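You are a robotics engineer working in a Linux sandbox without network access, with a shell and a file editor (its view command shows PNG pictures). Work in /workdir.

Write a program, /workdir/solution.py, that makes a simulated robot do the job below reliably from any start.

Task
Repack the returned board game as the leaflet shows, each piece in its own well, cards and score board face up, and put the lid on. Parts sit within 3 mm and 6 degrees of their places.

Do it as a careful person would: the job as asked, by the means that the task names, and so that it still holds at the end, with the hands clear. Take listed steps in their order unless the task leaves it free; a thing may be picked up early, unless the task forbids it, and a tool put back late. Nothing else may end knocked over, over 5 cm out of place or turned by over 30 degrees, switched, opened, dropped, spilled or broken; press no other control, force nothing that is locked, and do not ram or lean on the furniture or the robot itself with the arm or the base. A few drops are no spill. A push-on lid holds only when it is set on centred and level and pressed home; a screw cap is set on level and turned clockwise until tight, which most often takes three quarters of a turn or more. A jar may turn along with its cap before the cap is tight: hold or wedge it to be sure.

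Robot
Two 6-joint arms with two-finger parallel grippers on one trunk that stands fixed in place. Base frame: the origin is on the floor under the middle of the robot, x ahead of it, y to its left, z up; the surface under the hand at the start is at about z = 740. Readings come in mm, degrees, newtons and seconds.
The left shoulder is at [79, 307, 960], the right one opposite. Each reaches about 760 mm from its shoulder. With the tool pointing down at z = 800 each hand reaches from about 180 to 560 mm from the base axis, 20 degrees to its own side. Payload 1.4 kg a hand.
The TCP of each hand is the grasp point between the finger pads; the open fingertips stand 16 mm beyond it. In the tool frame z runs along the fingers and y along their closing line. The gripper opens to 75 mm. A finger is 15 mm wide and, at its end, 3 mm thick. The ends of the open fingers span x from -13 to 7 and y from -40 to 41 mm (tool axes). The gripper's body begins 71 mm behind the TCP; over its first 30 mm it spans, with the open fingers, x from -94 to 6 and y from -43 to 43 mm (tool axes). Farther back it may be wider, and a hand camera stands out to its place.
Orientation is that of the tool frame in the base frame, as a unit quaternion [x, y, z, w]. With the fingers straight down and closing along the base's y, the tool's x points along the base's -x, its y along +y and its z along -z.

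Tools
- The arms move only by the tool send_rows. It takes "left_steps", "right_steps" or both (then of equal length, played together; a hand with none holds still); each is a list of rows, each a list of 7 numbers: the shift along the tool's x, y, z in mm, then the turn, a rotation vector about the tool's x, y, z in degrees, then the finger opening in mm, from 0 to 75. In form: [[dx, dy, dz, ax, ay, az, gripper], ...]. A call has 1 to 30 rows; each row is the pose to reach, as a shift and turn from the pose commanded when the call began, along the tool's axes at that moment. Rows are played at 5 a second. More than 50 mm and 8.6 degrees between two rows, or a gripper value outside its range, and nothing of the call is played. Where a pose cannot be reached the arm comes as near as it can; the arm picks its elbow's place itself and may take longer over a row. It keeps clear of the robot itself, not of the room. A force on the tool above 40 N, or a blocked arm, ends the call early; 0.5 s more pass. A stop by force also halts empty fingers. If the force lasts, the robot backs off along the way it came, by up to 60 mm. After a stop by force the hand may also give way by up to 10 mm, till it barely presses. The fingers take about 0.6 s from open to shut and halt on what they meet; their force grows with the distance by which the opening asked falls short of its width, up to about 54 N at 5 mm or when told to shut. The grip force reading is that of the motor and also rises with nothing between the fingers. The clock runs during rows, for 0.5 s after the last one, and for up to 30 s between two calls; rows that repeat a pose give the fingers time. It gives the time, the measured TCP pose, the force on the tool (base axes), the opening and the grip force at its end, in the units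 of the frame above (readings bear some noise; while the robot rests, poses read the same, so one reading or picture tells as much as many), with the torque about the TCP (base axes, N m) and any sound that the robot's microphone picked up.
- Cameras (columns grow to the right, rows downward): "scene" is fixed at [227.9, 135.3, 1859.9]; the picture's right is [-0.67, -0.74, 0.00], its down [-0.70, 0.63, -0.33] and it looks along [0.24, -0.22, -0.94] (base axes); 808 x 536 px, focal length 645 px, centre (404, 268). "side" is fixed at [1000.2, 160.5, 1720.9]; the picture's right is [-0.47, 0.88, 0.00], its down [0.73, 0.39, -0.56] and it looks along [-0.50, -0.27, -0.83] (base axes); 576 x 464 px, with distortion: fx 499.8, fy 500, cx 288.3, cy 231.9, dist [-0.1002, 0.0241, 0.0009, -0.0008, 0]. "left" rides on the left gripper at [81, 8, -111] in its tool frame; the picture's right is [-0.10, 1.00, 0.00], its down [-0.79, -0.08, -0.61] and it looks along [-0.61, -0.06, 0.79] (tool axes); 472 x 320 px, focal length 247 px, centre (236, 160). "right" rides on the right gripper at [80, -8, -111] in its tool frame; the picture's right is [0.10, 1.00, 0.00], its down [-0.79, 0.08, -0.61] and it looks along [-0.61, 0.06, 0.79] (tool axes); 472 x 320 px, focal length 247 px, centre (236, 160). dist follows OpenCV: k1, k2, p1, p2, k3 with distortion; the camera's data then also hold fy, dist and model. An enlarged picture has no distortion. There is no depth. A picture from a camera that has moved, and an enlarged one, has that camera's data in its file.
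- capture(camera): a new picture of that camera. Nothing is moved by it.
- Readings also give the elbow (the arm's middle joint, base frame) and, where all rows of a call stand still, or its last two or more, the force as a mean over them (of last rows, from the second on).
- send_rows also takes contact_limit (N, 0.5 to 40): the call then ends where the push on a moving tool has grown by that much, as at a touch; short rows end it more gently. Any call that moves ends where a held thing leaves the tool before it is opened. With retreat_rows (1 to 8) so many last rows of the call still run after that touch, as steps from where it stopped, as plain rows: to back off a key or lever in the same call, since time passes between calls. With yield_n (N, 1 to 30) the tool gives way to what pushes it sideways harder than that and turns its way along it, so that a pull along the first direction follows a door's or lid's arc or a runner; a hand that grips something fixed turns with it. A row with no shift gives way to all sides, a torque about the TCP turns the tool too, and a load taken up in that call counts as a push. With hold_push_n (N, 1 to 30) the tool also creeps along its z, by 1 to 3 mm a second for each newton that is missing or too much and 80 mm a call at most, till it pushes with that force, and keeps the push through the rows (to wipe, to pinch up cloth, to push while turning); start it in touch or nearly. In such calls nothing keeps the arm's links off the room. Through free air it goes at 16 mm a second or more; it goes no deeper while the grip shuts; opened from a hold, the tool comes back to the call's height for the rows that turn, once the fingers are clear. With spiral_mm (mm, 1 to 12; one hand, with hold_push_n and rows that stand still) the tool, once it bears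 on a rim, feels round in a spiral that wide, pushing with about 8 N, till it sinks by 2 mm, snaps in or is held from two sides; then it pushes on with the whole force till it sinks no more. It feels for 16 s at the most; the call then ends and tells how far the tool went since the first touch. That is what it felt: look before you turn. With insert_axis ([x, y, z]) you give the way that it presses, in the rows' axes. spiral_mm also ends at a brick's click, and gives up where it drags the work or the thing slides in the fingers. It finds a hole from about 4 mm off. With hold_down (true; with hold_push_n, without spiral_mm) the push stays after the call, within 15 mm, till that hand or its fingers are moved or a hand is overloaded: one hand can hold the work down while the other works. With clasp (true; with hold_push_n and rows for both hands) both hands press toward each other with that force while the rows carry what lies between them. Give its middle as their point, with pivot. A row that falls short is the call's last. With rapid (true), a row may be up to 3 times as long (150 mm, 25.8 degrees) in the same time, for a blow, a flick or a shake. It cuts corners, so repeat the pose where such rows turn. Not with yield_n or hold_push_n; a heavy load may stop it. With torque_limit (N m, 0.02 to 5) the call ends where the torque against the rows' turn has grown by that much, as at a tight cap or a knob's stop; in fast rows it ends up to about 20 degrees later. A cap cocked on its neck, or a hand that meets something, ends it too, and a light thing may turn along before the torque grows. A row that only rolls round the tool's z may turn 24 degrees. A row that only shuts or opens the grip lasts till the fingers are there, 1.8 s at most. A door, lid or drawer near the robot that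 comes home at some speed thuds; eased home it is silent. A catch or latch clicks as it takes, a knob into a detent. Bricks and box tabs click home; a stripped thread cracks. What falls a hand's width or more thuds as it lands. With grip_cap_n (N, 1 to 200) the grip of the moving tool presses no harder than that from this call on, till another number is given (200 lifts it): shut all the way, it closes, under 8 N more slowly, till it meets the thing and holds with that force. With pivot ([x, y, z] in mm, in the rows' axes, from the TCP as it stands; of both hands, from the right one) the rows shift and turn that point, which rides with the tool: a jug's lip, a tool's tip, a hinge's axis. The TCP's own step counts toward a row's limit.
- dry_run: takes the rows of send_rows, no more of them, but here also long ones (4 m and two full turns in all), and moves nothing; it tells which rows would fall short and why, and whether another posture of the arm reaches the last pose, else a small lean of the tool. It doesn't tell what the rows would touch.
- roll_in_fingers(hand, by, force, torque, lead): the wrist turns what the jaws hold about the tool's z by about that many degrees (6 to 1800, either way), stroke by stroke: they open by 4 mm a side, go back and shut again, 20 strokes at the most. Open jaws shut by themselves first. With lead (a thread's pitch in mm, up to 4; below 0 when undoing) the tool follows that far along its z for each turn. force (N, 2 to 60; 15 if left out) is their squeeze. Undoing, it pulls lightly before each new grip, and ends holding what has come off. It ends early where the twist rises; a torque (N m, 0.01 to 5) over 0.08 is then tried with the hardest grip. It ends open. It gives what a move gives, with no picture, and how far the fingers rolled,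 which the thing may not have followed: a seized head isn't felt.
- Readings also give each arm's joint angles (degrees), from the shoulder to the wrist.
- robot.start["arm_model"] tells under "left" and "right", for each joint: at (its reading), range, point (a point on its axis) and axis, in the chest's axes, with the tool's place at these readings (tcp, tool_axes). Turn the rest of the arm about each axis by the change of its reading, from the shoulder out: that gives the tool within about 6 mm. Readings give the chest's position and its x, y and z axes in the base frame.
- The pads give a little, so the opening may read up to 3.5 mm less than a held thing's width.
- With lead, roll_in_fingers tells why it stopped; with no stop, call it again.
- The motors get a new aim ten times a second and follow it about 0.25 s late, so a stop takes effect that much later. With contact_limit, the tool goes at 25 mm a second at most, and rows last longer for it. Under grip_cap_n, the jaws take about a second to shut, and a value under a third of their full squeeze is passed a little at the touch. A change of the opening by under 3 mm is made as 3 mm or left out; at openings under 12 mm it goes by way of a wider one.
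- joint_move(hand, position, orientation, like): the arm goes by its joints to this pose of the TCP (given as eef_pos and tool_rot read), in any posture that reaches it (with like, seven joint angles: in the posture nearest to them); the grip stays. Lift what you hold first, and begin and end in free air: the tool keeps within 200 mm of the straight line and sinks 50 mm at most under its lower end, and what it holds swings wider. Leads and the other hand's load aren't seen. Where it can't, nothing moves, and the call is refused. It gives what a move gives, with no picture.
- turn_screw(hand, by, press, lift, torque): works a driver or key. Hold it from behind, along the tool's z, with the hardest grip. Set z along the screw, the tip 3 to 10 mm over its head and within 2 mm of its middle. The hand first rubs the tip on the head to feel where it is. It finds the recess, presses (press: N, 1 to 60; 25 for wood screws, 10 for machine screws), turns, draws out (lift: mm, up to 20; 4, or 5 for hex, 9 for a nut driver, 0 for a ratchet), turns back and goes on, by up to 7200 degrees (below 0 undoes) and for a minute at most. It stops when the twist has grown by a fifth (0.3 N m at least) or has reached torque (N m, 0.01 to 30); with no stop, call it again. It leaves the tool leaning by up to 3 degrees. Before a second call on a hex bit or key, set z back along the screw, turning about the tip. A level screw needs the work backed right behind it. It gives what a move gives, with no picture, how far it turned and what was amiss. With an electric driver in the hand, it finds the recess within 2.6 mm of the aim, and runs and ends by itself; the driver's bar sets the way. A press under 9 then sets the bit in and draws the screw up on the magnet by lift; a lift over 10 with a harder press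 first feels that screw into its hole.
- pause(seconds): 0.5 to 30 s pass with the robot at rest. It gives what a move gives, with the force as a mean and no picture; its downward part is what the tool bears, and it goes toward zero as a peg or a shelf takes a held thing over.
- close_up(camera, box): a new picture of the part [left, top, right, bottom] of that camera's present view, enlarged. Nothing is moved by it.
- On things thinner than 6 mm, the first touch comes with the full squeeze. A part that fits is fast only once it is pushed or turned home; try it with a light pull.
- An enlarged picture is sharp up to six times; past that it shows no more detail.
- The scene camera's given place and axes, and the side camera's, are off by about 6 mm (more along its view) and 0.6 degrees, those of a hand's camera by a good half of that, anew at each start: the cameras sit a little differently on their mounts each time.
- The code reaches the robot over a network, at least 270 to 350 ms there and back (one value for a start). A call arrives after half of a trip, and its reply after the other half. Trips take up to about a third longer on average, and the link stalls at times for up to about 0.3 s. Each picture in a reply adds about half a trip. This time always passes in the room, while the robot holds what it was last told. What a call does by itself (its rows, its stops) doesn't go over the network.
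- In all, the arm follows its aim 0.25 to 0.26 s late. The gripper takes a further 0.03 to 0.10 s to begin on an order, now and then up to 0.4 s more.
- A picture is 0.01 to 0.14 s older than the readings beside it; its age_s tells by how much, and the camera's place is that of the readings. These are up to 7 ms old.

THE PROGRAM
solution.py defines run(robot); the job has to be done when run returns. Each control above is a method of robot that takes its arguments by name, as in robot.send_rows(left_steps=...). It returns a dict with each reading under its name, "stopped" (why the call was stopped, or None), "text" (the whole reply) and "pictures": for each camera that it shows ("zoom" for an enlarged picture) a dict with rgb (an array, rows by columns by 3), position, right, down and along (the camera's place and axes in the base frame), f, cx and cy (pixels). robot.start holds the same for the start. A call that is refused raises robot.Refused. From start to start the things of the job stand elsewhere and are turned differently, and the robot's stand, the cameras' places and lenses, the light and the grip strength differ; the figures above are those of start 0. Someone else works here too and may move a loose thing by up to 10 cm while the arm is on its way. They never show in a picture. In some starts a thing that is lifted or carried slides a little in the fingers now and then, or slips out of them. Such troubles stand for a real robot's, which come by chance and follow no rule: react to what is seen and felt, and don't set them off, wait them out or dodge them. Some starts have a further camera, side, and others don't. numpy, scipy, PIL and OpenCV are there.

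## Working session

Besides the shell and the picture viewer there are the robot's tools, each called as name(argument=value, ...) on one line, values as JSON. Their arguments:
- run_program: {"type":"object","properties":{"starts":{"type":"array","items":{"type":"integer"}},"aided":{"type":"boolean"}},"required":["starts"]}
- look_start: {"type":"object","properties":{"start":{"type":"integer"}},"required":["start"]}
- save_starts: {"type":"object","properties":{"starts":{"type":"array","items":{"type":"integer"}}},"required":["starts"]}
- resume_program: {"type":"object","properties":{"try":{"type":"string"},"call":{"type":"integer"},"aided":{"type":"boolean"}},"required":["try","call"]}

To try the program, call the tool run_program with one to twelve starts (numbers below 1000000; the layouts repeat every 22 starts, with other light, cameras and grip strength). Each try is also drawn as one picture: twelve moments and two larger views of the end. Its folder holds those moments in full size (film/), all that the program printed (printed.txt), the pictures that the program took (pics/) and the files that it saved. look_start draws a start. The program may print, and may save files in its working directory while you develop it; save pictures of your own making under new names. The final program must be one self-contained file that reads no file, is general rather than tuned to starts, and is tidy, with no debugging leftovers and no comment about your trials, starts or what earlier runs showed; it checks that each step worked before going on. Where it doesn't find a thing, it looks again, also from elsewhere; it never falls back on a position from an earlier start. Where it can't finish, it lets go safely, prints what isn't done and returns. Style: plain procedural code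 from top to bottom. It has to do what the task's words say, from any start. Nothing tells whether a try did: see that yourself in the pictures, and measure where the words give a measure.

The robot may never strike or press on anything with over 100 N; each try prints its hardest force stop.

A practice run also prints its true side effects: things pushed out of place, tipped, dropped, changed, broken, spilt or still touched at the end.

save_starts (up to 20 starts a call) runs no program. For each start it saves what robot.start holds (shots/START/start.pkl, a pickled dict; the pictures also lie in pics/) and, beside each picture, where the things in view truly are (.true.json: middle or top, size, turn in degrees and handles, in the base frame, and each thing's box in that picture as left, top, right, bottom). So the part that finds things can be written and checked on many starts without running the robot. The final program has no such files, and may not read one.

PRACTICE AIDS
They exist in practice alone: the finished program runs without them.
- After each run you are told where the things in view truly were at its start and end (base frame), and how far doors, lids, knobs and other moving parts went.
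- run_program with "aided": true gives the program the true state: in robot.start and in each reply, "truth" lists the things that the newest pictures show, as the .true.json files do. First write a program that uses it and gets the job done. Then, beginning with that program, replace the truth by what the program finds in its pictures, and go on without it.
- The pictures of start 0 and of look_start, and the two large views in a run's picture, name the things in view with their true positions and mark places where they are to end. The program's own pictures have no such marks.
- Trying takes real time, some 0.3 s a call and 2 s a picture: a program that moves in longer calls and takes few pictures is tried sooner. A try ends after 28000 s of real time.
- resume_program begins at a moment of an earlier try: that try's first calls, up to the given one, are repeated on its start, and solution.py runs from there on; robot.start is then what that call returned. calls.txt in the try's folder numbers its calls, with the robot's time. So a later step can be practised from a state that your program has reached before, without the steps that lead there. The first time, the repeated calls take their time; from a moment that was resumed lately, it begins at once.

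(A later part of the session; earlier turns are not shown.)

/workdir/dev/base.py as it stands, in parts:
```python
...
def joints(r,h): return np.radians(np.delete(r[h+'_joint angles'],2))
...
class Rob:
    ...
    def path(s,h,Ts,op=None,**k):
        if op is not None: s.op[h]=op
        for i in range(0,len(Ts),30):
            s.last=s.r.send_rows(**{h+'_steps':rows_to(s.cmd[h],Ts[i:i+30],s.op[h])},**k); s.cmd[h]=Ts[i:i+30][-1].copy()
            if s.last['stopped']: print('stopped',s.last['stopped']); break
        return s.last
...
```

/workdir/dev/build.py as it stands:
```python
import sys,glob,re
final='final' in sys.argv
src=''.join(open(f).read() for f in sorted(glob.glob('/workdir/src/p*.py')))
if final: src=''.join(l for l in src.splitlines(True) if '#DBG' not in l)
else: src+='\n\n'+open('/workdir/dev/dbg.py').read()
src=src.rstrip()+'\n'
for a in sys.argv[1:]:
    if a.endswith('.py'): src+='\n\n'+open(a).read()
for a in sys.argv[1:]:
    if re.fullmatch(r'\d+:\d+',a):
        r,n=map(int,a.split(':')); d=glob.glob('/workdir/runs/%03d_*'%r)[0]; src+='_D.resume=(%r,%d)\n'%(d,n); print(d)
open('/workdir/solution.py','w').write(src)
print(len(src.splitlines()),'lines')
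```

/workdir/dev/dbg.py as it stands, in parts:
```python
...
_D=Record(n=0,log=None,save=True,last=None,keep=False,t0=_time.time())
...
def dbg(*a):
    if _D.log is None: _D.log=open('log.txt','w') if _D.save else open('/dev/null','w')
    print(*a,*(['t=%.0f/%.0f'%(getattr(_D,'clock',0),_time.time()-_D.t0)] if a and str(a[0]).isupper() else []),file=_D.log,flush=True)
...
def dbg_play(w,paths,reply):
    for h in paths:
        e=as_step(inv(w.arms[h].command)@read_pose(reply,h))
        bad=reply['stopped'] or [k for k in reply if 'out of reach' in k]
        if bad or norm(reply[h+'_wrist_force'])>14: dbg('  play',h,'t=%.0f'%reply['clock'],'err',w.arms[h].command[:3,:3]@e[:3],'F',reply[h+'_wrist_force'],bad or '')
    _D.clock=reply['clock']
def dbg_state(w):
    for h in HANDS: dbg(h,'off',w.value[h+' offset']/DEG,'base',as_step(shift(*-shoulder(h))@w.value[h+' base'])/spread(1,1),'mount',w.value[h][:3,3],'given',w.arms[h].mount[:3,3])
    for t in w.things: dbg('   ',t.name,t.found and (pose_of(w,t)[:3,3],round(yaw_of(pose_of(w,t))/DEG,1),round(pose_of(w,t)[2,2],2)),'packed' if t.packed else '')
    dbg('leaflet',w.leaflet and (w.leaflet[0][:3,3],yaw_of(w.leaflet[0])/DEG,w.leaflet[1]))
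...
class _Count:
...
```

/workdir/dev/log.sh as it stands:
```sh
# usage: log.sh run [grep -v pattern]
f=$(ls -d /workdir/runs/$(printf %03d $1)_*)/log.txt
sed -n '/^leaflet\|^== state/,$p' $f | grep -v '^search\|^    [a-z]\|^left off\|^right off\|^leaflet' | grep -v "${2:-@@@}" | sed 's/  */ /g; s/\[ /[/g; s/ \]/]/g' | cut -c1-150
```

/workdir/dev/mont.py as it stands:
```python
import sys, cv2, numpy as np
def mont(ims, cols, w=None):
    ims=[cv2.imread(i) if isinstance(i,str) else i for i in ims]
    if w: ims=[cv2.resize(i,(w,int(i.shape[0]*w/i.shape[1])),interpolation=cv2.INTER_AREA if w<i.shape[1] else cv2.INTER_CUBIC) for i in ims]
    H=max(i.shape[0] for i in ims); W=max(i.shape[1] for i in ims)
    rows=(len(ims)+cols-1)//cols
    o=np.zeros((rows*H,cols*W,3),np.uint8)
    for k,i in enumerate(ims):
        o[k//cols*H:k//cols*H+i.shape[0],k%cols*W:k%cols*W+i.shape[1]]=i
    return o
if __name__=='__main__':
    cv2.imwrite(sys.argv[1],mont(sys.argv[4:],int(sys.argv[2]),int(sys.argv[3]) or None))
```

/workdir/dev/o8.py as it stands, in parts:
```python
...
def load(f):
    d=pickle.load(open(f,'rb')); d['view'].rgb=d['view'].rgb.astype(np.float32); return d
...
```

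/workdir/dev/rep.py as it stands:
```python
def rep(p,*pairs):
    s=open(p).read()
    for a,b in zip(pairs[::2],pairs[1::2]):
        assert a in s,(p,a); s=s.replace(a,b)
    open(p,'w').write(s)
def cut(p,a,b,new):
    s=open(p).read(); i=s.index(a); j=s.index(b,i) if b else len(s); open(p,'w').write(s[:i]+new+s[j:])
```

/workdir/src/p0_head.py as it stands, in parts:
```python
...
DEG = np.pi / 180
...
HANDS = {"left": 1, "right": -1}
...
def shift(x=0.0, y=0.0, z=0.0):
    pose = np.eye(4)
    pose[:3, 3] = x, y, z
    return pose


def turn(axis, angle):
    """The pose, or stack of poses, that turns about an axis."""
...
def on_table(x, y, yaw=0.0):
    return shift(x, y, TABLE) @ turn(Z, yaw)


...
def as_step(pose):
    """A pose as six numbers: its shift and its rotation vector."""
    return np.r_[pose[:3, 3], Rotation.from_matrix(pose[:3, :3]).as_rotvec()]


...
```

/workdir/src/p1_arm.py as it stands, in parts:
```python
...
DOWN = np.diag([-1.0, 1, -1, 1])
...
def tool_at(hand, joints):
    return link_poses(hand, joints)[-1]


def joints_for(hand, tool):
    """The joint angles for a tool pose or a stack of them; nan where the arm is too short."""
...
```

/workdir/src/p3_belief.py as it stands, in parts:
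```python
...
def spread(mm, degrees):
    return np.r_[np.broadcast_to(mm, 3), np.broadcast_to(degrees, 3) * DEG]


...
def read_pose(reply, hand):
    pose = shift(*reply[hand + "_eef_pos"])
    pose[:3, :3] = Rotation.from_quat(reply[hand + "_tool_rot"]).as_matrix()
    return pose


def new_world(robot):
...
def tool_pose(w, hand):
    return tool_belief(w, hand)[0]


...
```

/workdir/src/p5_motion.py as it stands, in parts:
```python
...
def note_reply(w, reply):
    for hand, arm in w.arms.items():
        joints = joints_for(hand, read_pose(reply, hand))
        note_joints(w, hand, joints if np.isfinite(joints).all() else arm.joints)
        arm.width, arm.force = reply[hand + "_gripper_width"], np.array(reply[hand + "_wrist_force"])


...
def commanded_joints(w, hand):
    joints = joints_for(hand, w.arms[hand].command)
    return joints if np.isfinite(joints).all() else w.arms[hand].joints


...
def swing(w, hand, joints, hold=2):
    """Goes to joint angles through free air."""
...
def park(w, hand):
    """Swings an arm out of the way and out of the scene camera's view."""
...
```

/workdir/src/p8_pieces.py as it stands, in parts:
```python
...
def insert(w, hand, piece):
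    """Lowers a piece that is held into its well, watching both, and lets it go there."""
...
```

```bash
cd /workdir && sh dev/log.sh 21 | sed -n '/PACK tub/,$p' | grep -v ' fit ' | head -90; python - <<'E'
import sys; sys.path.insert(0,'dev')
from rep import *
rep('dev/dbg.py',"    _D.clock=reply['clock']","""    _D.clock=reply['clock']
    if _D.save:
        with open('joints.txt','a') as f:
            for h in paths: print(_D.calls,h,len(paths[h]),*np.round(commanded_joints(w,h)/DEG,3),*np.round(w.arms[h].joints/DEG,3),*reply[h+'_wrist_force'],*np.round(tool_pose(w,h)[:3,3],2),file=f)""")
E
python dev/build.py 21:184
```

```text
PACK tub 0.4 left 10.0 t=613/320
 again tub 0.94 [0. 1.5 0.01 -0.01 0.01 -0.]
 grip error [0.92 -0.27 -1.62 -0.21 -0.66 0.17]
 width 34.8 36
 look [-0.53 -0.46 0.43] [0. -0.04 1.48] [-3.2 3.4 1.]
 look [-0.64 -0.84 0.38] [-0.91 -0.59 -4.05] [1.1 -0.2 1.]
 look [-0.94 -0.89 0.48] [-0.1 -1.15 -15.21] [-2.3 1.7 0.6]
SEAT tub True [0.1 -0.86 2.38] [1.57 0.11 -0.] t=677/350
== state 397
PACK timer inf None None t=677/350
STAGE timer 1.4 left [410. 240. 751.] t=677/352
 again timer 0.74 [0.92 1.83 0.01 -0.06 0.02 0.]
 grip error [0.33 -0.51 0.11 -0.08 -0.61 0.22]
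 width 20.9 21
 touch 3 1.4063129793396456 [-2.9 -0.7 8.9]
 play left t=725 err [-0.34 2.41 4.2] F [-5.8, -1.7, 14.4] 
 touch 6 2.3356731609206918 [-5.8 -1.7 14.4]
 again timer 0.54 [0. -3.3 0.21 -0. 0. 0.]
== state 425
PACK timer 0.0 left 0.0 t=730/373
 again timer 0.68 [-0.03 0.79 0.46 0.11 -0.07 -0.]
 grip error [0.8 0.46 1. -0.55 -0.83 -0.38]
 width 20.9 21
 look [-0.07 0.77 0.12] [-0.1 0.35 1.7] [-0.2 -0.2 1.8]
 look [-0.09 0.6 0.25] [-0.11 -0.39 -5.1] [0.1 0.4 0.7]
 look [-0.12 0.49 0.25] [-0.26 -0.37 -5.3] [0.1 0.4 0.7]
SEAT timer True [-0.88 -0.3 0.84] [0. -1.73 0.71] t=785/399
== state 462
PACK first die 0.0 right 0.0 t=785/399
 again first die 0.77 [0.75 -0.75 -0.02 -0.01 -0.02 -0.18]
 grip error [0.1 0.53 0.39 0.76 -0.41 0.35]
 width 17.6 18
 look [0.46 1.02 0.56] [-4.47 0.83 -1.84] [7.1 9.1 -1.5]
 look [0.13 0.34 0.49] [2.85 -2.14 4.23] [2.3 3.2 0.]
 look [0.87 1.22 0.6] [-3.56 2.72 -1.45] [1.4 1.9 -2.2]
 look [0.75 1. 0.52] [-2.29 0.4 -0.8] [1.7 1.7 -2.4]
 look [0.28 0.46 0.46] [-0.76 -1.23 -2.72] [-6.7 -9.1 2.1]
 look [0.33 0.45 0.54] [-0.55 -0.79 -3.26] [-0.4 -1. 3.1]
SEAT first die True [0.43 -0.85 -0.47] [-0.28 0.01 0.12] t=859/438
== state 510
PACK second die 0.2 right 10.0 t=859/438
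 again second die 0.73 [3.17 3.53 0. -0. -0. -0.36]
 grip error [0.13 -0.47 0.05 0.09 0.44 0.08]
 width 17.6 18
TROUBLE the second die is not held so that it can go into its well t=884/447
/workdir/runs/021_start0
2072 lines
```

resume_program(try="runs/021_start0", call=184)

```text
start 0: the program ran to its end; ended at 627 s after 178 calls; force stops 0; side effects: none; picture: runs/022_start0/film.png
truly, at the start (base frame, mm): blue game box middle [520.0, -90.0, 764.0], turned -90.0 degrees; game pawn middle [540.0, 180.0, 756.0], turned 149.0 degrees; game pawn middle [454.0, 135.0, 756.0], turned -132.0 degrees; game pawn middle [630.0, 105.0, 756.0], turned -15.0 degrees; game pawn middle [590.0, 267.0, 756.0], turned -69.0 degrees; game die middle [345.0, -62.0, 749.0], turned 5.0 degrees; game die middle [477.0, -233.0, 749.0], turned -30.0 degrees; sand timer middle [536.0, 254.0, 775.0], turned -60.0 degrees; token tub middle [538.0, 127.0, 753.0], turned 75.0 degrees; card pack middle [653.0, -49.0, 749.0], turned 141.0 degrees; card pack middle [455.0, 295.0, 749.0], turned 108.0 degrees; score board middle [288.0, -284.0, 746.0], turned -58.0 degrees; picture lid middle [549.0, -427.0, 756.0], turned 106.0 degrees
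truly, at the end (base frame, mm): blue game box middle [312.0, -2.0, 764.0], turned 90.0 degrees; game pawn middle [540.0, 180.0, 756.0], turned 149.0 degrees; game pawn middle [408.0, 359.0, 756.0], turned -132.0 degrees; game pawn middle [630.0, 105.0, 756.0], turned -15.0 degrees; game pawn middle [590.0, 267.0, 756.0], turned -69.0 degrees; game die middle [411.0, -279.0, 749.0], turned 0.0 degrees; game die middle [477.0, -233.0, 749.0], turned -30.0 degrees; sand timer middle [536.0, 254.0, 775.0], turned -60.0 degrees; token tub middle [281.0, 76.0, 759.0], turned -76.0 degrees; card pack middle [280.0, -65.0, 763.0], turned -90.0 degrees; card pack middle [279.0, 13.0, 763.0], turned -90.0 degrees; score board middle [288.0, -284.0, 746.0], turned -58.0 degrees; picture lid middle [549.0, -427.0, 756.0], turned 106.0 degrees
Trouble: the tub has not settled in its well.
Trouble: no hand can grip the tub.
Trouble: no hand can grip the tub.
Trouble: no hand can grip the tub.
Not done: tub, timer, first die, second die, green pawn, red pawn, blue pawn, yellow pawn, score board, lid.
```

```bash
cd /workdir && cat > dev/jt.py <<'E'
import sys,glob,numpy as np
np.set_printoptions(precision=2,suppress=True,linewidth=200,sign=' ')
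d=glob.glob('/workdir/runs/%03d_*'%int(sys.argv[1]))[0]; a,b=int(sys.argv[2]),int(sys.argv[3]); last={}
for l in open(d+'/joints.txt'):
    p=l.split(); n=int(p[0]); v=np.array(p[3:],float); h=p[1]
    if a<=n<=b and h in last:
        f=lambda x:' '.join('%5.2f'%y for y in np.clip(x,-9.99,99))
        print(n,h[0],'%2s'%p[2],'dc',f(v[:6]-last[h][:6]),'|dq',f(v[6:12]-last[h][6:12]),'|c-q',f(v[:6]-v[6:12]))
    last[h]=v
E
python dev/jt.py 22 190 262; sh dev/log.sh 22 ' fit ' | head -40
```

```text
190 l  6 dc  0.07  1.25  1.58 -2.83 -0.00  0.07 |dq  0.14  1.16  1.29 -2.80 -0.01 -0.02 |c-q -0.06  0.26  0.26 -0.51  0.41 -0.10
191 l  2 dc -0.02 -0.36  1.16 -0.80  0.00 -0.02 |dq -0.05 -0.00  0.83 -0.39  0.23 -0.04 |c-q -0.02 -0.09  0.59 -0.92  0.18 -0.07
192 l  2 dc  0.10  0.14 -0.52  0.38 -0.00  0.09 |dq  0.08  0.01 -0.07  0.06 -0.00  0.08 |c-q -0.00  0.04  0.14 -0.60  0.18 -0.05
194 l  2 dc  0.18  0.35 -0.89  0.54 -0.01  0.18 |dq  0.12  0.27 -0.92  0.16 -0.09  0.03 |c-q  0.06  0.12  0.17 -0.21  0.26  0.09
195 l  2 dc  0.02 -0.63  1.33 -0.70  0.00  0.01 |dq  0.03 -0.27  0.94 -0.49  0.18  0.03 |c-q  0.05 -0.24  0.56 -0.41  0.08  0.08
196 l  2 dc  0.05 -0.17 -0.05  0.22 -0.00  0.05 |dq  0.08 -0.09  0.09 -0.01 -0.00 -0.00 |c-q  0.02 -0.32  0.41 -0.18  0.08  0.13
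197 l  4 dc  0.00  0.00  0.00  0.00  0.00  0.00 |dq -0.10 -0.23  0.23 -0.18 -0.18 -0.10 |c-q  0.11 -0.10  0.18  0.00  0.26  0.23
198 l  4 dc -0.20 -1.69 -1.96  3.64 -0.25 -0.16 |dq -0.13 -1.55 -1.57  3.01  0.04 -0.05 |c-q  0.05 -0.24 -0.21  0.63 -0.03  0.12
199 l  2 dc -0.08 -1.71 -2.44  4.01  0.04 -0.06 |dq  0.01 -1.36 -2.85  4.10  0.03  0.01 |c-q -0.05 -0.60  0.20  0.54 -0.03  0.05
201 l  3 dc -0.39 -4.34  7.33 -6.26 -0.69 -0.02 |dq -0.45 -4.29  6.83 -4.85 -0.49 -0.07 |c-q  0.02 -0.65  0.70 -0.87 -0.23  0.10
204 l  5 dc  0.15  2.84  1.64 -4.48  0.00  0.15 |dq  0.04  1.92  2.28 -5.04  0.01  0.12 |c-q  0.13  0.27  0.06 -0.31 -0.24  0.13
205 l  2 dc  0.06 -0.07  1.51 -1.44  0.00  0.06 |dq  0.10  0.03  1.40 -1.43  0.00  0.02 |c-q  0.08  0.17  0.16 -0.31 -0.24  0.17
208 l  3 dc  0.12  0.49  0.19 -0.68  0.00  0.12 |dq  0.16  0.22  0.45 -0.67  0.00 -0.01 |c-q  0.04  0.45 -0.11 -0.33 -0.24  0.29
209 l  2 dc -0.02  0.11  0.18 -0.29  0.00 -0.02 |dq -0.03  0.23  0.08 -0.31  0.00 -0.03 |c-q  0.05  0.33 -0.01 -0.31 -0.24  0.30
210 l  2 dc -0.01 -0.12  0.10  0.02 -0.00 -0.01 |dq  0.01 -0.00  0.03 -0.03  0.00  0.01 |c-q  0.03  0.21  0.07 -0.27 -0.24  0.28
212 l  2 dc  0.09 -0.01 -0.28  0.29  0.00  0.09 |dq  0.06 -0.00 -0.04  0.05  0.00  0.06 |c-q  0.06  0.20 -0.16 -0.02 -0.24  0.31
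213 l  2 dc -0.01 -0.13  0.02  0.10 -0.00 -0.01 |dq  0.01  0.01 -0.04  0.03  0.00  0.01 |c-q  0.04  0.06 -0.10  0.05 -0.24  0.29
214 l  2 dc -0.02 -0.14  0.08  0.06  0.00 -0.02 |dq -0.01 -0.21  0.51 -0.30  0.00 -0.00 |c-q  0.03  0.13 -0.53  0.41 -0.24  0.28
216 l  4 dc  1.01  4.92 -8.72  7.97  2.21  0.25 |dq  0.95  4.54 -8.60  7.48  1.32  0.26 |c-q  0.09  0.51 -0.65  0.90  0.65  0.27
217 l  3 dc -0.37 -0.80  2.02 -1.22  0.01 -0.37 |dq -0.24 -0.34  1.63 -0.46 -0.01 -0.15 |c-q -0.04  0.05 -0.26  0.14  0.67  0.05
218 l  3 dc -0.28  0.60 -1.67  1.06  0.01 -0.28 |dq -0.34  0.02 -1.05  0.18  0.03 -0.02 |c-q  0.02  0.62 -0.88  1.02  0.66 -0.21
220 l  2 dc -0.04 -0.35  1.08 -0.72  0.00 -0.04 |dq -0.07  0.06  0.39  0.02 -0.02  0.02 |c-q  0.05  0.20 -0.20  0.27  0.68 -0.26
221 l  2 dc -0.05  0.07 -0.11  0.04  0.00 -0.04 |dq -0.01 -0.01  0.05 -0.04  0.00 -0.01 |c-q  0.01  0.29 -0.36  0.35  0.68 -0.30
222 l  2 dc -0.04  0.10 -0.20  0.10  0.00 -0.04 |dq  0.00 -0.03  0.06 -0.03  0.00  0.00 |c-q -0.03  0.42 -0.62  0.48  0.68 -0.35
224 l  3 dc  0.07  0.55 -0.61  0.06 -0.00  0.07 |dq  0.06  0.26 -0.32 -0.16  0.07 -0.11 |c-q -0.02  0.71 -0.92  0.71  0.61 -0.17
225 l  4 dc  0.00  0.12  0.65 -0.77  0.00  0.00 |dq  0.03  0.44 -0.42  0.12  0.07  0.04 |c-q -0.05  0.39  0.16 -0.19  0.54 -0.20
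226 l  5 dc  0.03  0.04  1.04 -1.08 -0.00  0.03 |dq  0.02 -0.12  1.38 -1.51 -0.04  0.02 |c-q -0.04  0.55 -0.18  0.24  0.58 -0.19
228 l  3 dc -0.61 -3.61  6.43 -6.08 -1.75 -0.59 |dq -0.42 -3.05  5.75 -5.62 -0.90 -0.39 |c-q -0.23 -0.01  0.50 -0.21 -0.27 -0.40
230 l  3 dc  0.00  0.00  0.00  0.00  0.00  0.00 |dq  0.03 -0.05 -0.01 -0.16  0.07  0.03 |c-q -0.25  0.04  0.52 -0.05 -0.34 -0.42
231 l  8 dc  0.00 -3.45 -2.78  6.23  0.00  0.00 |dq -0.18 -2.86 -2.35  5.93  0.02 -0.17 |c-q -0.07 -0.55  0.09  0.24 -0.36 -0.25
234 l  2 dc -0.09 -1.98 -4.79  7.17  0.36  0.18 |dq -0.11 -2.12 -4.57  6.37  0.10  0.05 |c-q -0.05 -0.41 -0.13  1.04 -0.10 -0.12
235 l 34 dc -9.99 -9.99 28.61 -9.99 -0.84 99.00 |dq -9.99 -9.99 28.51 -9.99 -0.47 99.00 |c-q -0.05 -0.18 -0.04 -0.30 -0.47  1.06
236 l 34 dc -2.40 -0.55  1.07 -0.49 -0.03  4.77 |dq -2.57 -0.41  0.77 -0.20 -0.22  4.95 |c-q  0.12 -0.32  0.27 -0.59 -0.28  0.88
239 l  8 dc  0.23  7.00  2.72 -9.71 -0.00  0.23 |dq  0.30  6.61  2.77 -9.69  0.01  0.46 |c-q  0.05  0.07  0.22 -0.61 -0.29  0.66
240 l  2 dc  0.11  0.41  0.13 -0.54 -0.00  0.11 |dq  0.14  0.21  0.38 -0.58 -0.01  0.23 |c-q  0.02  0.28 -0.04 -0.56 -0.29  0.54
242 l  6 dc  0.08  1.99  0.95 -2.94 -0.00  0.08 |dq -0.03  2.08  0.77 -3.01  0.01  0.04 |c-q  0.13  0.19  0.14 -0.49 -0.30  0.58
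244 l  2 dc  0.04 -0.24  0.54 -0.30  0.00  0.04 |dq -0.02  0.00  0.59 -0.36 -0.10 -0.02 |c-q  0.19 -0.05  0.09 -0.43 -0.20  0.64
245 l  2 dc  0.03  0.20 -0.95  0.75  0.00  0.03 |dq  0.05  0.08 -0.88  0.25  0.12  0.05 |c-q  0.18  0.08  0.02  0.07 -0.33  0.62
246 l  2 dc  0.06 -0.29  0.72 -0.43  0.00  0.06 |dq  0.05 -0.14  0.56 -0.42 -0.00  0.05 |c-q  0.19 -0.06  0.18  0.05 -0.32  0.63
247 l  4 dc  0.00  0.00  0.00  0.00  0.00  0.00 |dq  0.04  0.02  0.34 -0.03 -0.03  0.39 |c-q  0.14 -0.08 -0.16  0.09 -0.29  0.24
248 l  4 dc -0.27 -2.79 -0.88  3.80  0.29 -0.32 |dq -0.19 -2.47 -0.97  3.36  0.09 -0.02 |c-q  0.06 -0.40 -0.08  0.52 -0.09 -0.06
249 l  2 dc -0.07 -4.44 -3.02  7.45  0.08 -0.01 |dq -0.04 -4.23 -3.62  7.85  0.00 -0.04 |c-q  0.03 -0.61  0.52  0.12 -0.01 -0.03
251 l 34 dc 58.96  0.71 -2.00 -0.22 -0.10 -9.99 |dq 59.17  0.20 -1.72 -0.09 -0.34 -9.99 |c-q -0.18 -0.10  0.24 -0.01  0.23 -1.23
252 l 34 dc  2.20  0.49 -0.08 -0.01 -0.00 -4.97 |dq  1.97  0.21  0.53 -0.18 -0.11 -5.97 |c-q  0.06  0.19 -0.37  0.16  0.33 -0.23
255 l  5 dc  0.11  3.72  1.82 -5.54  0.00  0.11 |dq -0.00  3.26  1.64 -5.01  0.02 -0.00 |c-q  0.17  0.64 -0.18 -0.37  0.31 -0.12
256 l  2 dc  0.04  0.31  0.62 -0.92  0.00  0.04 |dq  0.13  0.47  0.56 -1.03 -0.00 -0.04 |c-q  0.08  0.47 -0.12 -0.26  0.31 -0.04
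259 l  3 dc  0.07  0.59  0.22 -0.81  0.00  0.07 |dq  0.01  0.67  0.20 -0.86  0.00  0.01 |c-q  0.14  0.39 -0.10 -0.21  0.31  0.02
260 l  2 dc -0.01 -0.12  0.24 -0.11  0.00 -0.01 |dq -0.06 -0.08  0.38 -0.31  0.00 -0.07 |c-q  0.19  0.34 -0.24 -0.02  0.31  0.07
261 l  2 dc  0.01 -0.06 -0.17  0.23  0.00  0.01 |dq  0.04 -0.02 -0.03  0.04  0.00  0.04 |c-q  0.16  0.30 -0.39  0.17  0.31  0.04
== state 184
PACK orange cards 0.0 left 0.0 t=0/99
 again orange cards 0.84 [2.27 0.02 -0.01 0. 0. 0.]
 grip error [-0.03 -0.27 1.48 0.14 0.46 -0.33]
 width 44.4 45
 look [0.53 -0.74 0.15] [0.75 -0.42 0.79] [-0.2 -0.1 2.2]
 look [1.33 -4.71 0.76] [1.41 -0.01 0.83] [1.7 -0.9 -1.1]
 look [0.88 -1.18 0.12] [-1.91 -0.67 3.66] [-4.7 8. 0.]
 look [0.28 -0.77 0.06] [1.62 0.2 1.84] [-2.9 4.8 -0.6]
 look [0.04 3.69 0.19] [0.24 -0.53 -4.65] [1.8 -4.9 4.6]
 look [0.64 0.07 0.07] [0.65 -0.48 -6.33] [2.2 -7.9 3.9]
SEAT orange cards True [0.14 -0.52 -1.12] [-0.41 1.87 0.51] t=426/131
== state 233
PACK purple cards 0.2 left 0.0 t=426/131
 again purple cards 0.87 [0.73 -5.02 0.02 0. 0.01 -2.39]
 grip error [-0.22 -0.31 0.65 0.14 0.11 0.25]
 width 44.4 45
 look [-0.21 -1.01 0.2] [1.22 0.13 0.58] [-2.7 3.3 -0.4]
 look [-0.37 -0.83 -0.02] [-0.23 0.5 1.01] [2.7 -3.7 -1.4]
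 look [-0.36 -0.78 -0.01] [0.65 -0.65 1.62] [1.6 -2.3 -3.1]
 look [-0.31 -0.61 0.04] [0.67 -0.57 2.31] [-0.7 -0.2 -2.7]
 look [-0.43 -0.99 -0.24] [-0.12 0.29 -3.6] [-0.8 1.7 0.5]
 look [-0.44 -1.23 -0.24] [-0.2 0.23 -3.7] [-0.8 0.3 0.]
SEAT purple cards True [0.38 0.28 0.43] [0.93 -0.06 -0.1] t=498/162
== state 282
PACK tub 0.4 left 10.0 t=498/162
 again tub 0.95 [1.5 -1.5 0.01 -0.01 0.01 -0.]
 grip error [-1.27 4.63 4.35 -0.57 -0.69 -0.02]
 width 34.8 36
 look [-0.34 -0.59 0.19] [-1.13 -0.18 0.74] [0.5 -0.4 -0.4]
 look [-0.28 -0.63 0.39] [0.26 -0.65 1.91] [3.1 -4.9 -2.]
 look [-0.34 -0.65 0.31] [0.54 0.26 2.29] [4. -3.9 -2.5]
 look [-0.34 -0.68 0.29] [0.42 0.19 2.36] [1.4 0.2 -1.8]
 look [-0.56 -0.47 0.25] [0.17 0.15 -3.76] [-5. 4.4 1.6]
 look [-0.88 -0.4 0.24] [-0.19 -0.19 -8.38] [-2.1 2.3 2.3]
SEAT tub False [-0.43 -0.41 2.65] [1.05 -0.61 0.] t=568/191
TROUBLE the tub has not settled in its well t=568/191
== state 333
PACK tub inf None None t=575/194
STAGE tub inf None None t=575/195
```

```bash
cd /workdir && python dev/mont.py v/a.png 4 400 $(for n in 65 66 67 70 77 79 84 88 121 124 127 134; do printf "runs/021_start0/dbg/%04d.jpg " $n; done)
```

```text
(no output)
```

View /workdir/v/a.png

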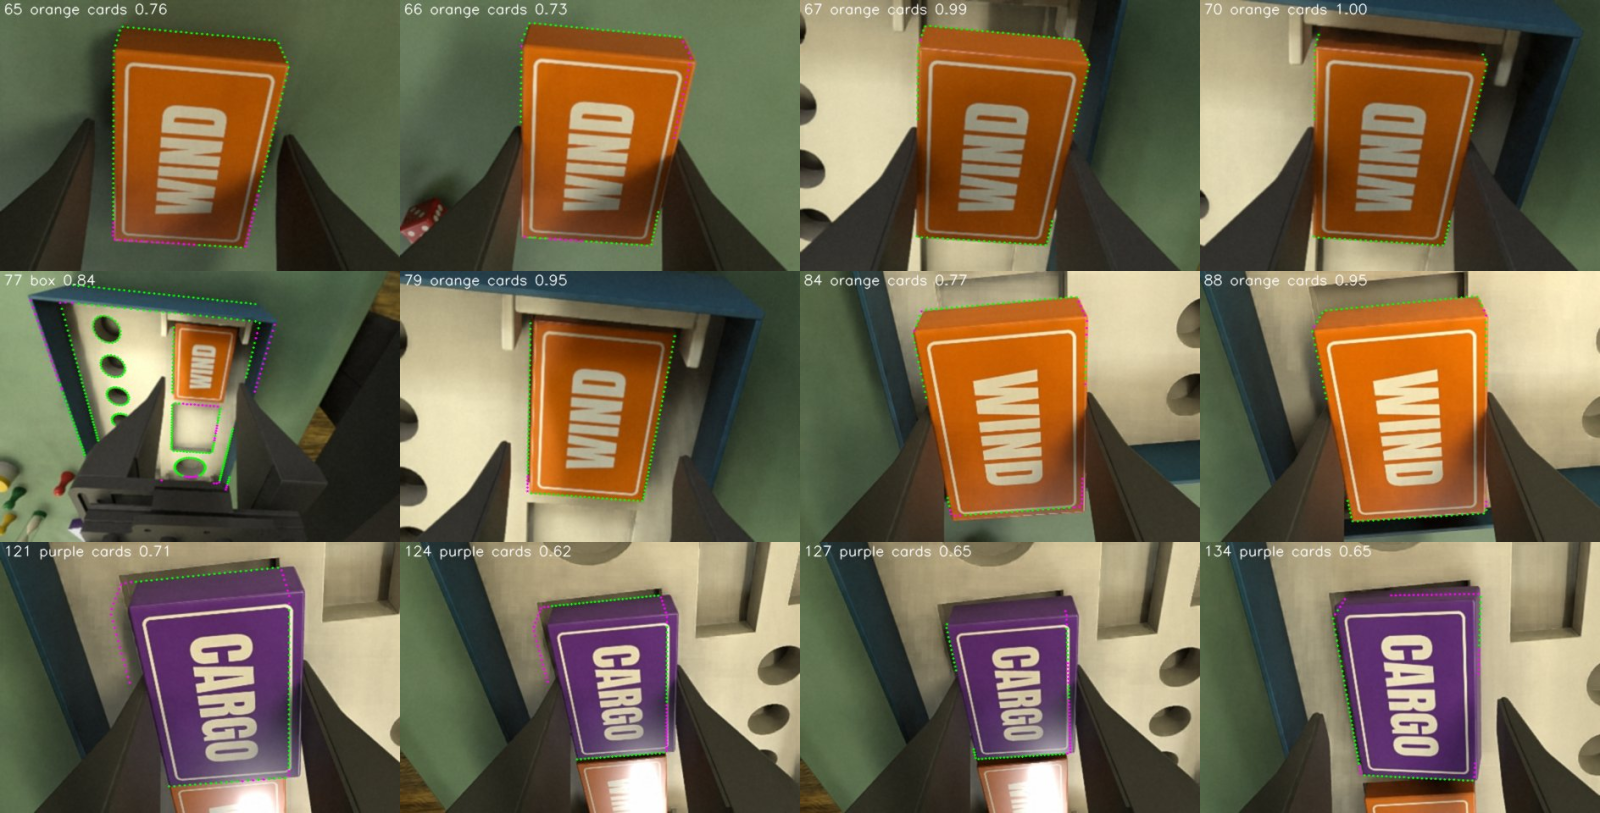

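```bash
cd /workdir && cat > dev/exp_fric.py <<'E'
def run(robot):
    robot=_Count(robot); w=new_world(robot); rng=np.random.default_rng(1); rec=[]
    for h in HANDS: park(w,h)
    for h in HANDS:
        s=HANDS[h]
        for P in (on_table(300,0)@shift(z=150)@turn(Z,-s*30*DEG)@DOWN, on_table(560,s*250)@shift(z=150)@turn(Y,-25*DEG)@DOWN):
            c=joints_for(h,P); swing(w,h,c,3)
            def go(d,n=2):
                nonlocal c
                c=c+d*DEG; arm=w.arms[h]; pose=tool_at(h,c)
                row=(as_step(inv(arm.command)@pose)/spread(1,1)).tolist()+[75]
                r=robot.send_rows(**{h+'_steps':[row]*n}); arm.command=pose; note_reply(w,r)
                rec.append((h,n,c.copy(),arm.joints.copy(),np.array(r[h+'_joint angles']),np.r_[r[h+'_wrist_force'],r[h+'_moment']],r['clock']))
            for j in range(6):
                e=np.eye(6)[j]*(0.12 if j<3 else 0.25)
                for sg,n in ((1,5),(-1,9),(1,4)):
                    for _ in range(n): go(e*sg)
            for _ in range(30):
                go(rng.normal(0,1,6)*(0.15,0.2,0.3,0,0,0))
                if _%5==0: go(np.zeros(6),5)
        park(w,h)
    _pickle.dump(rec,open('rec.pkl','wb'))
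E
python dev/build.py dev/exp_fric.py
```

```text
2095 lines
```

run_program(starts=[0])

```text
start 0: the program ran to its end; ended at 776 s after 584 calls; force stops 0; side effects: none; picture: runs/023_start0/film.png
truly, at the start (base frame, mm): blue game box middle [520.0, -90.0, 764.0], turned -90.0 degrees; game pawn middle [540.0, 180.0, 756.0], turned 149.0 degrees; game pawn middle [454.0, 135.0, 756.0], turned -132.0 degrees; game pawn middle [630.0, 105.0, 756.0], turned -15.0 degrees; game pawn middle [590.0, 267.0, 756.0], turned -69.0 degrees; game die middle [345.0, -62.0, 749.0], turned 5.0 degrees; game die middle [477.0, -233.0, 749.0], turned -30.0 degrees; sand timer middle [536.0, 254.0, 775.0], turned -60.0 degrees; token tub middle [538.0, 127.0, 753.0], turned 75.0 degrees; card pack middle [653.0, -49.0, 749.0], turned 141.0 degrees; card pack middle [455.0, 295.0, 749.0], turned 108.0 degrees; score board middle [288.0, -284.0, 746.0], turned -58.0 degrees; picture lid middle [549.0, -427.0, 756.0], turned 106.0 degrees
truly, at the end (base frame, mm): blue game box middle [520.0, -90.0, 764.0], turned -90.0 degrees; game pawn middle [540.0, 180.0, 756.0], turned 149.0 degrees; game pawn middle [454.0, 135.0, 756.0], turned -132.0 degrees; game pawn middle [630.0, 105.0, 756.0], turned -15.0 degrees; game pawn middle [590.0, 267.0, 756.0], turned -69.0 degrees; game die middle [345.0, -62.0, 749.0], turned 5.0 degrees; game die middle [477.0, -233.0, 749.0], turned -30.0 degrees; sand timer middle [536.0, 254.0, 775.0], turned -60.0 degrees; token tub middle [538.0, 127.0, 753.0], turned 75.0 degrees; card pack middle [653.0, -49.0, 749.0], turned 141.0 degrees; card pack middle [455.0, 295.0, 749.0], turned 108.0 degrees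; score board middle [288.0, -284.0, 746.0], turned -58.0 degrees; picture lid middle [549.0, -427.0, 756.0], turned 106.0 degrees
```

```bash
cd /workdir && cat > dev/fr.py <<'E'
import pickle,numpy as np,cv2
rec=pickle.load(open('/workdir/runs/023_start0/rec.pkl','rb')); D=np.pi/180
N=len(rec)//4; im=np.full((1000,1600,3),255,np.uint8)
cols=[(0,0,255),(0,160,0),(255,0,0),(200,0,200),(0,160,200),(90,90,90)]
for b in range(4):
    R=rec[b*N:(b+1)*N]; c=np.array([r[2] for r in R])/D; q=np.array([r[3] for r in R])/D
    for j in range(6):
        for arr,th in ((c,1),(q,2)):
            y=(arr[:,j]-c[0,j]); pts=np.c_[np.arange(N)*5.5+5+(b%2)*800,(b//2)*500+45+j*82-np.clip(y,-1.5,1.5)*35].astype(np.int32)
            cv2.polylines(im,[pts],False,cols[j],th)
cv2.imwrite('/workdir/v/a.png',im)
E
python dev/fr.py
```

```text
(no output)
```

View /workdir/v/a.png

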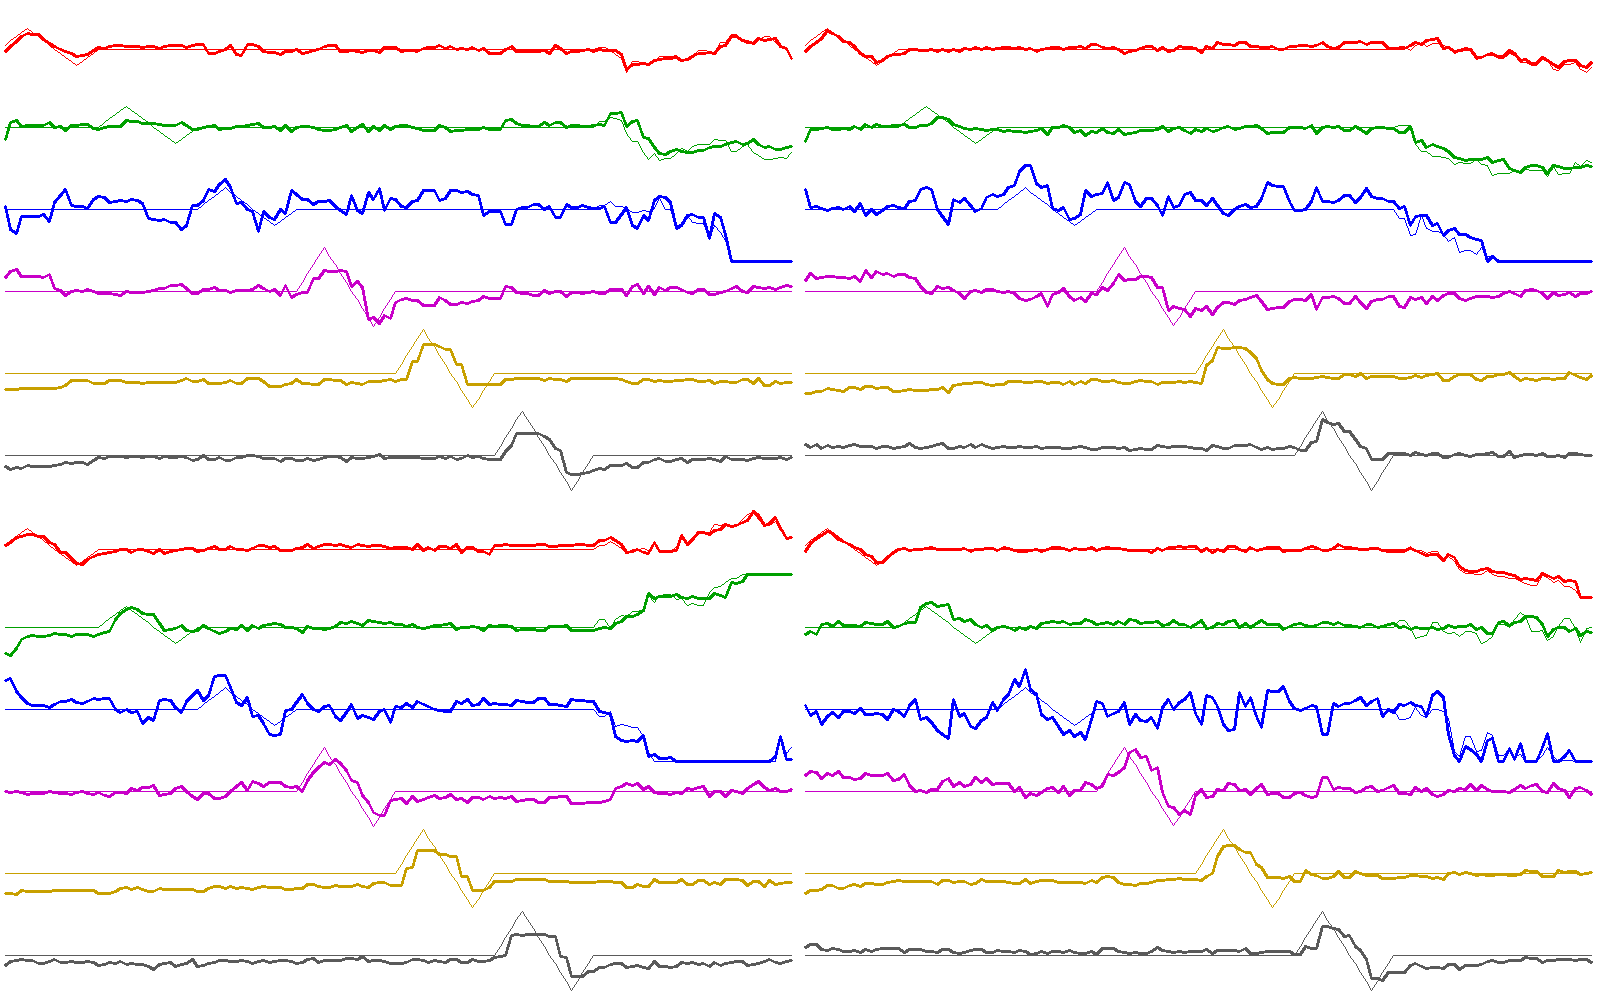

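```bash
cd /workdir && cat > dev/fr2.py <<'E'
import pickle,numpy as np,sys; sys.path.insert(0,'/workdir')
from solution import *
rec=pickle.load(open('/workdir/runs/023_start0/rec.pkl','rb')); D=np.pi/180
N=len(rec)//4
for b in (3,):
  for r in rec[b*N+72:b*N+92]+rec[b*N+108:b*N+124]:
    print(r[1],r[2]/D,r[3]/D-r[2]/D,r[4],r[5][:3],(tool_at(r[0],r[3])-tool_at(r[0],r[2]))[:3,3])
E
python dev/fr2.py | sed 's/  */ /g'
```

```text
2 [ 6.08 40.44 71.17 43.51 92.81 5.51] [-0.06 0.18 -0.44 0.05 -0.46 0.1 ] [ 6. 40.6 0. 70.8 43.5 92.3 5.6] [-7.6 -0.6 -2.3] [1.53 1.02 0.79]
2 [ 6.08 40.44 71.17 43.51 93.06 5.51] [ 0.02 -0.04 0.39 -0.18 -0.59 0.17] [ 6.1 40.5 0. 71.4 43.4 92.5 5.6] [7.2 1.4 1. ] [-1.24 1.94 -1.63]
2 [ 6.08 40.44 71.17 43.51 93.31 5.51] [-0.08 -0.01 0.34 -0.15 -0.78 0.05] [ 6. 40.5 0. 71.4 43.4 92.5 5.6] [ 6.8 -0.1 0. ] [-1.11 1.47 -1.65]
2 [ 6.08 40.44 71.17 43.51 93.56 5.51] [-0.01 0.11 0.06 0.05 -0.53 0.13] [ 6.1 40.5 0. 71.4 43.5 93. 5.6] [-3.3 -0.3 -2. ] [-0.77 1.49 -1.37]
2 [ 6.08 40.44 71.17 43.51 93.81 5.51] [-0.06 0.07 -0.45 0.02 -0.49 0.12] [ 6. 40.6 0. 70.6 43.6 93.3 5.6] [-10. -1.2 -2. ] [1.86 1.21 1.8 ]
2 [ 6.08 40.44 71.17 43.51 93.56 5.51] [ 0.08 0.17 -0.61 0.22 -0.22 0.13] [ 6.1 40.6 0. 70.7 43.7 93.3 5.6] [ 1.1 -0.4 1.4] [1.63 1.59 1.63]
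2 [ 6.08 40.44 71.17 43.51 93.31 5.51] [ 0.08 0.18 -0.58 0.18 0.03 0.13] [ 6.1 40.6 0. 70.7 43.7 93.3 5.6] [0.7 0. 1.4] [1.69 0.87 1.45]
2 [ 6.08 40.44 71.17 43.51 93.06 5.51] [ 0. -0.02 0.48 0.01 0.18 0.1 ] [ 6.1 40.5 0. 71.6 43.5 93.3 5.6] [9.3 1.3 0.6] [-2.24 -0.66 -2.43]
2 [ 6.08 40.44 71.17 43.51 92.81 5.51] [-0.05 0.11 0.09 0.04 0.34 0.18] [ 6. 40.5 0. 71.3 43.5 93.2 5.6] [-5.9 -0.3 -1.3] [-0.57 -1.38 -1.41]
2 [ 6.08 40.44 71.17 43.51 92.56 5.51] [ 0.06 -0.01 0.34 -0.09 0.59 0.05] [ 6.1 40.5 0. 71.4 43.5 93.1 5.6] [7.2 0. 1.5] [-1.1 -1.3 -1.6]
2 [ 6.08 40.44 71.17 43.51 92.31 5.51] [-0.03 0.1 -0.22 0.07 0.49 0.03] [ 6. 40.5 0. 71. 43.5 92.8 5.6] [-7. -0.2 -1.6] [ 0.77 -1.62 0.31]
2 [ 6.08 40.44 71.17 43.51 92.06 5.51] [-0.02 0.18 -0.54 0.19 0.64 0.06] [ 6.1 40.6 0. 70.7 43.6 92.8 5.6] [-8.6 -0.8 -1.7] [ 1.74 -1.84 1.22]
2 [ 6.08 40.44 71.17 43.51 91.81 5.51] [ 0.05 0.06 0.53 -0.09 0.61 0.09] [ 6.1 40.4 0. 71.8 43.4 92.4 5.6] [6.3 1.9 0.2] [-2.08 -1.47 -3.27]
2 [ 6.08 40.44 71.17 43.51 91.56 5.51] [ 0.05 0.06 0.51 -0.07 0.86 0.09] [ 6.1 40.4 0. 71.8 43.4 92.4 5.6] [ 6. 0.4 -0.6] [-2.01 -2.19 -3.17]
2 [ 6.08 40.44 71.17 43.51 91.81 5.51] [ 0.05 0.06 0.51 -0.07 0.61 0.09] [ 6.1 40.4 0. 71.8 43.4 92.4 5.6] [ 6.3 0.6 -0.6] [-2.08 -1.47 -3.17]
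2 [ 6.08 40.44 71.17 43.51 92.06 5.51] [-0.07 -0.07 0.65 -0.18 0.35 0.09] [ 6. 40.4 0. 71.8 43.4 92.4 5.6] [ 6.9 -0.1 0. ] [-2.06 -1.74 -2.68]
2 [ 6.08 40.44 71.17 43.51 92.31 5.51] [-0.03 0.02 0.21 -0.2 0.15 0.11] [ 6. 40.5 0. 71.3 43.4 92.4 5.6] [-5.7 -0.1 -1.3] [-0.13 -0.62 -1.09]
2 [ 6.08 40.44 71.17 43.51 92.56 5.51] [-0.04 0.08 0.02 -0.08 -0.24 0.02] [ 6.1 40.5 0. 71.3 43.4 92.5 5.6] [-5.1 -0.2 -1.9] [ 0.1 0.4 -0.7]
2 [ 6.08 40.44 71.17 43.51 92.56 5.76] [-0.04 0.1 -0.04 -0.04 -0.24 -0.23] [ 6.1 40.5 0. 71.2 43.4 92.5 5.6] [-5.5 -1.3 -1.4] [ 0.2 0.21 -0.6 ]
2 [ 6.08 40.44 71.17 43.51 92.56 6.01] [ 0.03 0.05 0. -0.11 0.07 -0.25] [ 6.1 40.5 0. 71.2 43.4 92.5 5.7] [-0.5 0.8 0.2] [ 0.4 -0.08 -0.3 ]
2 [ 6.08 40.64 70.89 43.51 92.56 5.51] [-0.07 -0.21 0.41 -0.08 -0.13 -0.5 ] [ 6. 40.5 0. 71.1 43.6 92.5 5.1] [-4.4 -0.2 -1.1] [-1.32 -0.75 -0.42]
5 [ 6.08 40.64 70.89 43.51 92.56 5.51] [-0.06 -0.17 0.38 -0.08 -0.13 -0.5 ] [ 6. 40.5 0. 71.1 43.6 92.5 5.1] [-5.9 -0.4 -1.1] [-1.22 -0.65 -0.52]
2 [ 6.15 40.42 70.92 43.51 92.56 5.51] [-0.04 -0.04 0.44 -0.09 -0.06 -0.3 ] [ 6.1 40.5 0. 71.2 43.6 92.5 5.2] [6.7 0.9 1. ] [-1.64 -0.57 -1.95]
2 [ 6.04 40.12 71.21 43.51 92.56 5.51] [ 0.01 0.31 0.06 0.09 -0.08 -0.24] [ 6.1 40.4 0. 71.3 43.6 92.5 5.2] [ 3.4 0.8 -1. ] [-1.05 0.05 -3. ]
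2 [ 6.03 40.17 70.99 43.51 92.56 5.51] [-0.08 0.24 0.26 -0.01 -0.11 -0.34] [ 6. 40.4 0. 71.2 43.6 92.5 5.2] [-2.1 -0.4 -3.7] [-1.42 -0.79 -3.39]
2 [ 5.95 40.18 70.94 43.51 92.56 5.51] [-0.04 0.21 0.01 0.07 -0.1 -0.39] [ 5.9 40.4 0. 70.9 43.6 92.5 5.2] [-4.4 0. -2.4] [-0.6 -0.41 -1.93]
2 [ 6.01 40.56 71.15 43.51 92.56 5.51] [-0.09 -0.13 0.41 -0.09 -0.14 -0.36] [ 5.9 40.5 0. 71.5 43.5 92.5 5.2] [-0.9 -1.2 0. ] [-1.34 -0.79 -1.04]
5 [ 6.01 40.56 71.15 43.51 92.56 5.51] [-0.09 -0.2 0.53 -0.15 -0.14 -0.35] [ 5.9 40.4 0. 71.5 43.5 92.5 5.2] [5.3 0.7 1.5] [-1.64 -0.79 -1.04]
2 [ 5.74 40.31 71.11 43.51 92.56 5.51] [ 0.02 0.08 0.39 -0.11 -0.18 -0.4 ] [ 5.8 40.4 0. 71.5 43.5 92.5 5.2] [-4.7 0.3 -1.7] [-1.55 0.24 -2.64]
2 [ 5.88 40.26 70.9 43.51 92.56 5.51] [ 0.05 0.24 -0.45 0.01 -0.03 -0.28] [ 5.9 40.5 0. 70.5 43.5 92.5 5.2] [-7.9 -1.2 -1.3] [1.72 0.47 0.43]
2 [ 5.72 40.27 69.97 43.51 92.56 5.51] [ 0.12 0.14 -0.13 -0. 0.03 -0.27] [ 5.8 40.4 0. 69.8 43.5 92.5 5.2] [-6.4 0. -1.7] [ 0.34 0.84 -0.5 ]
2 [ 5.5 40.18 69.81 43.51 92.56 5.51] [ 0.08 0.26 -0.31 0.06 -0.04 -0.41] [ 5.6 40.4 0. 69.5 43.5 92.5 5.2] [-1. 0.8 0.2] [ 0.81 0.62 -0.6 ]
2 [ 5.37 40.32 70.38 43.51 92.56 5.51] [ 0.09 0.12 -0.28 0.05 0.02 -0.29] [ 5.4 40.4 0. 70.1 43.5 92.5 5.2] [4.1 0.4 0.9] [0.87 0.62 0.45]
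5 [ 5.37 40.32 70.38 43.51 92.56 5.51] [ 0.08 0.19 -0.35 0.18 -0. -0.3 ] [ 5.4 40.4 0. 70.2 43.5 92.5 5.2] [4. 0.1 0.7] [0.57 0.52 0.05]
2 [ 5.37 40.26 69.96 43.51 92.56 5.51] [ 0.06 0.11 -0.09 0.02 -0.08 -0.31] [ 5.5 40.4 0. 69.8 43.6 92.5 5.3] [5.4 0.6 1.6] [ 0.15 0.56 -0.42]
2 [ 5.37 39.98 69.99 43.51 92.56 5.51] [ 0.12 0.44 -0.31 0.15 -0.05 -0.26] [ 5.5 40.4 0. 69.8 43.6 92.6 5.3] [-4.1 -0.4 -2.4] [ 0.23 1.03 -2.21]
```

```bash
cd /workdir && cat > dev/exp_fric.py <<'E'
def run(robot):
    robot=_Count(robot); w=new_world(robot); rng=np.random.default_rng(1); rec=[]
    for h in HANDS: park(w,h)
    h='right'; s=-1
    for P in (on_table(330,0)@shift(z=150)@turn(Z,-s*45*DEG)@DOWN,):
        swing(w,h,joints_for(h,P),3); arm=w.arms[h]
        def go(mode,d,shares,**o):
            goal=shift(*d)@arm.command; st=as_step(inv(arm.command)@goal)[:3]
            r=robot.send_rows(**{h+'_steps':[[*(st*k).tolist(),0,0,0,75] for k in shares]},**o); arm.command=goal; note_reply(w,r)
            rec.append((mode,d,goal,read_pose(r,h),joints_for(h,goal),np.array(r[h+'_joint angles']),np.r_[r[h+'_wrist_force'],r[h+'_moment']],r['clock']))
        for mode,shares,o in (('1',[1],{}),('1+1',[1,1],{}),('1+5',[1]*6,{}),('1+14',[1]*15,{}),('ramp6',np.linspace(0,1,7)[1:],{}),('ramp6+4',list(np.linspace(0,1,7)[1:])+[1]*4,{}),
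                              ('contact',[1,1],dict(contact_limit=30)),('rapid',[1,1],dict(rapid=True)),('zero',[0,0],{})):
            for k in range(24):
                d=rng.normal(0,1,3)*(mode!='zero')-0.2*(arm.command-P)[:3,3]*(mode!='zero'); go(mode,d,shares,**o)
        for sc in (0.1,0.3,3):
            for k in range(24): go('s%.1f'%sc,rng.normal(0,sc,3),[1,1])
    park(w,h)
    _pickle.dump(rec,open('rec.pkl','wb'))
E
cat > dev/fr3.py <<'E'
import pickle,numpy as np,sys,glob
np.set_printoptions(precision=2,suppress=True,linewidth=200)
for n in sys.argv[1:]:
    rec=pickle.load(open(glob.glob('/workdir/runs/%03d_*/rec.pkl'%int(n))[0],'rb'))
    e=np.array([(r[3]-r[2])[:3,3] for r in rec]); de=np.diff(e,axis=0,prepend=e[:1]); m=np.array([r[0] for r in rec]); ej=np.array([np.delete(r[5],2)-np.degrees(r[4]) for r in rec]); t=np.diff([r[-1] for r in rec],prepend=0)
    for k in dict.fromkeys(m):
        i=m==k; print('%-8s'%k,'mean',e[i].mean(0),'sd',e[i].std(0),'step err',de[i].std(0),'joint sd',ej[i].std(0),'dt %.1f'%np.median(t[i]))
E
python dev/build.py dev/exp_fric.py
```

```text
2091 lines
```

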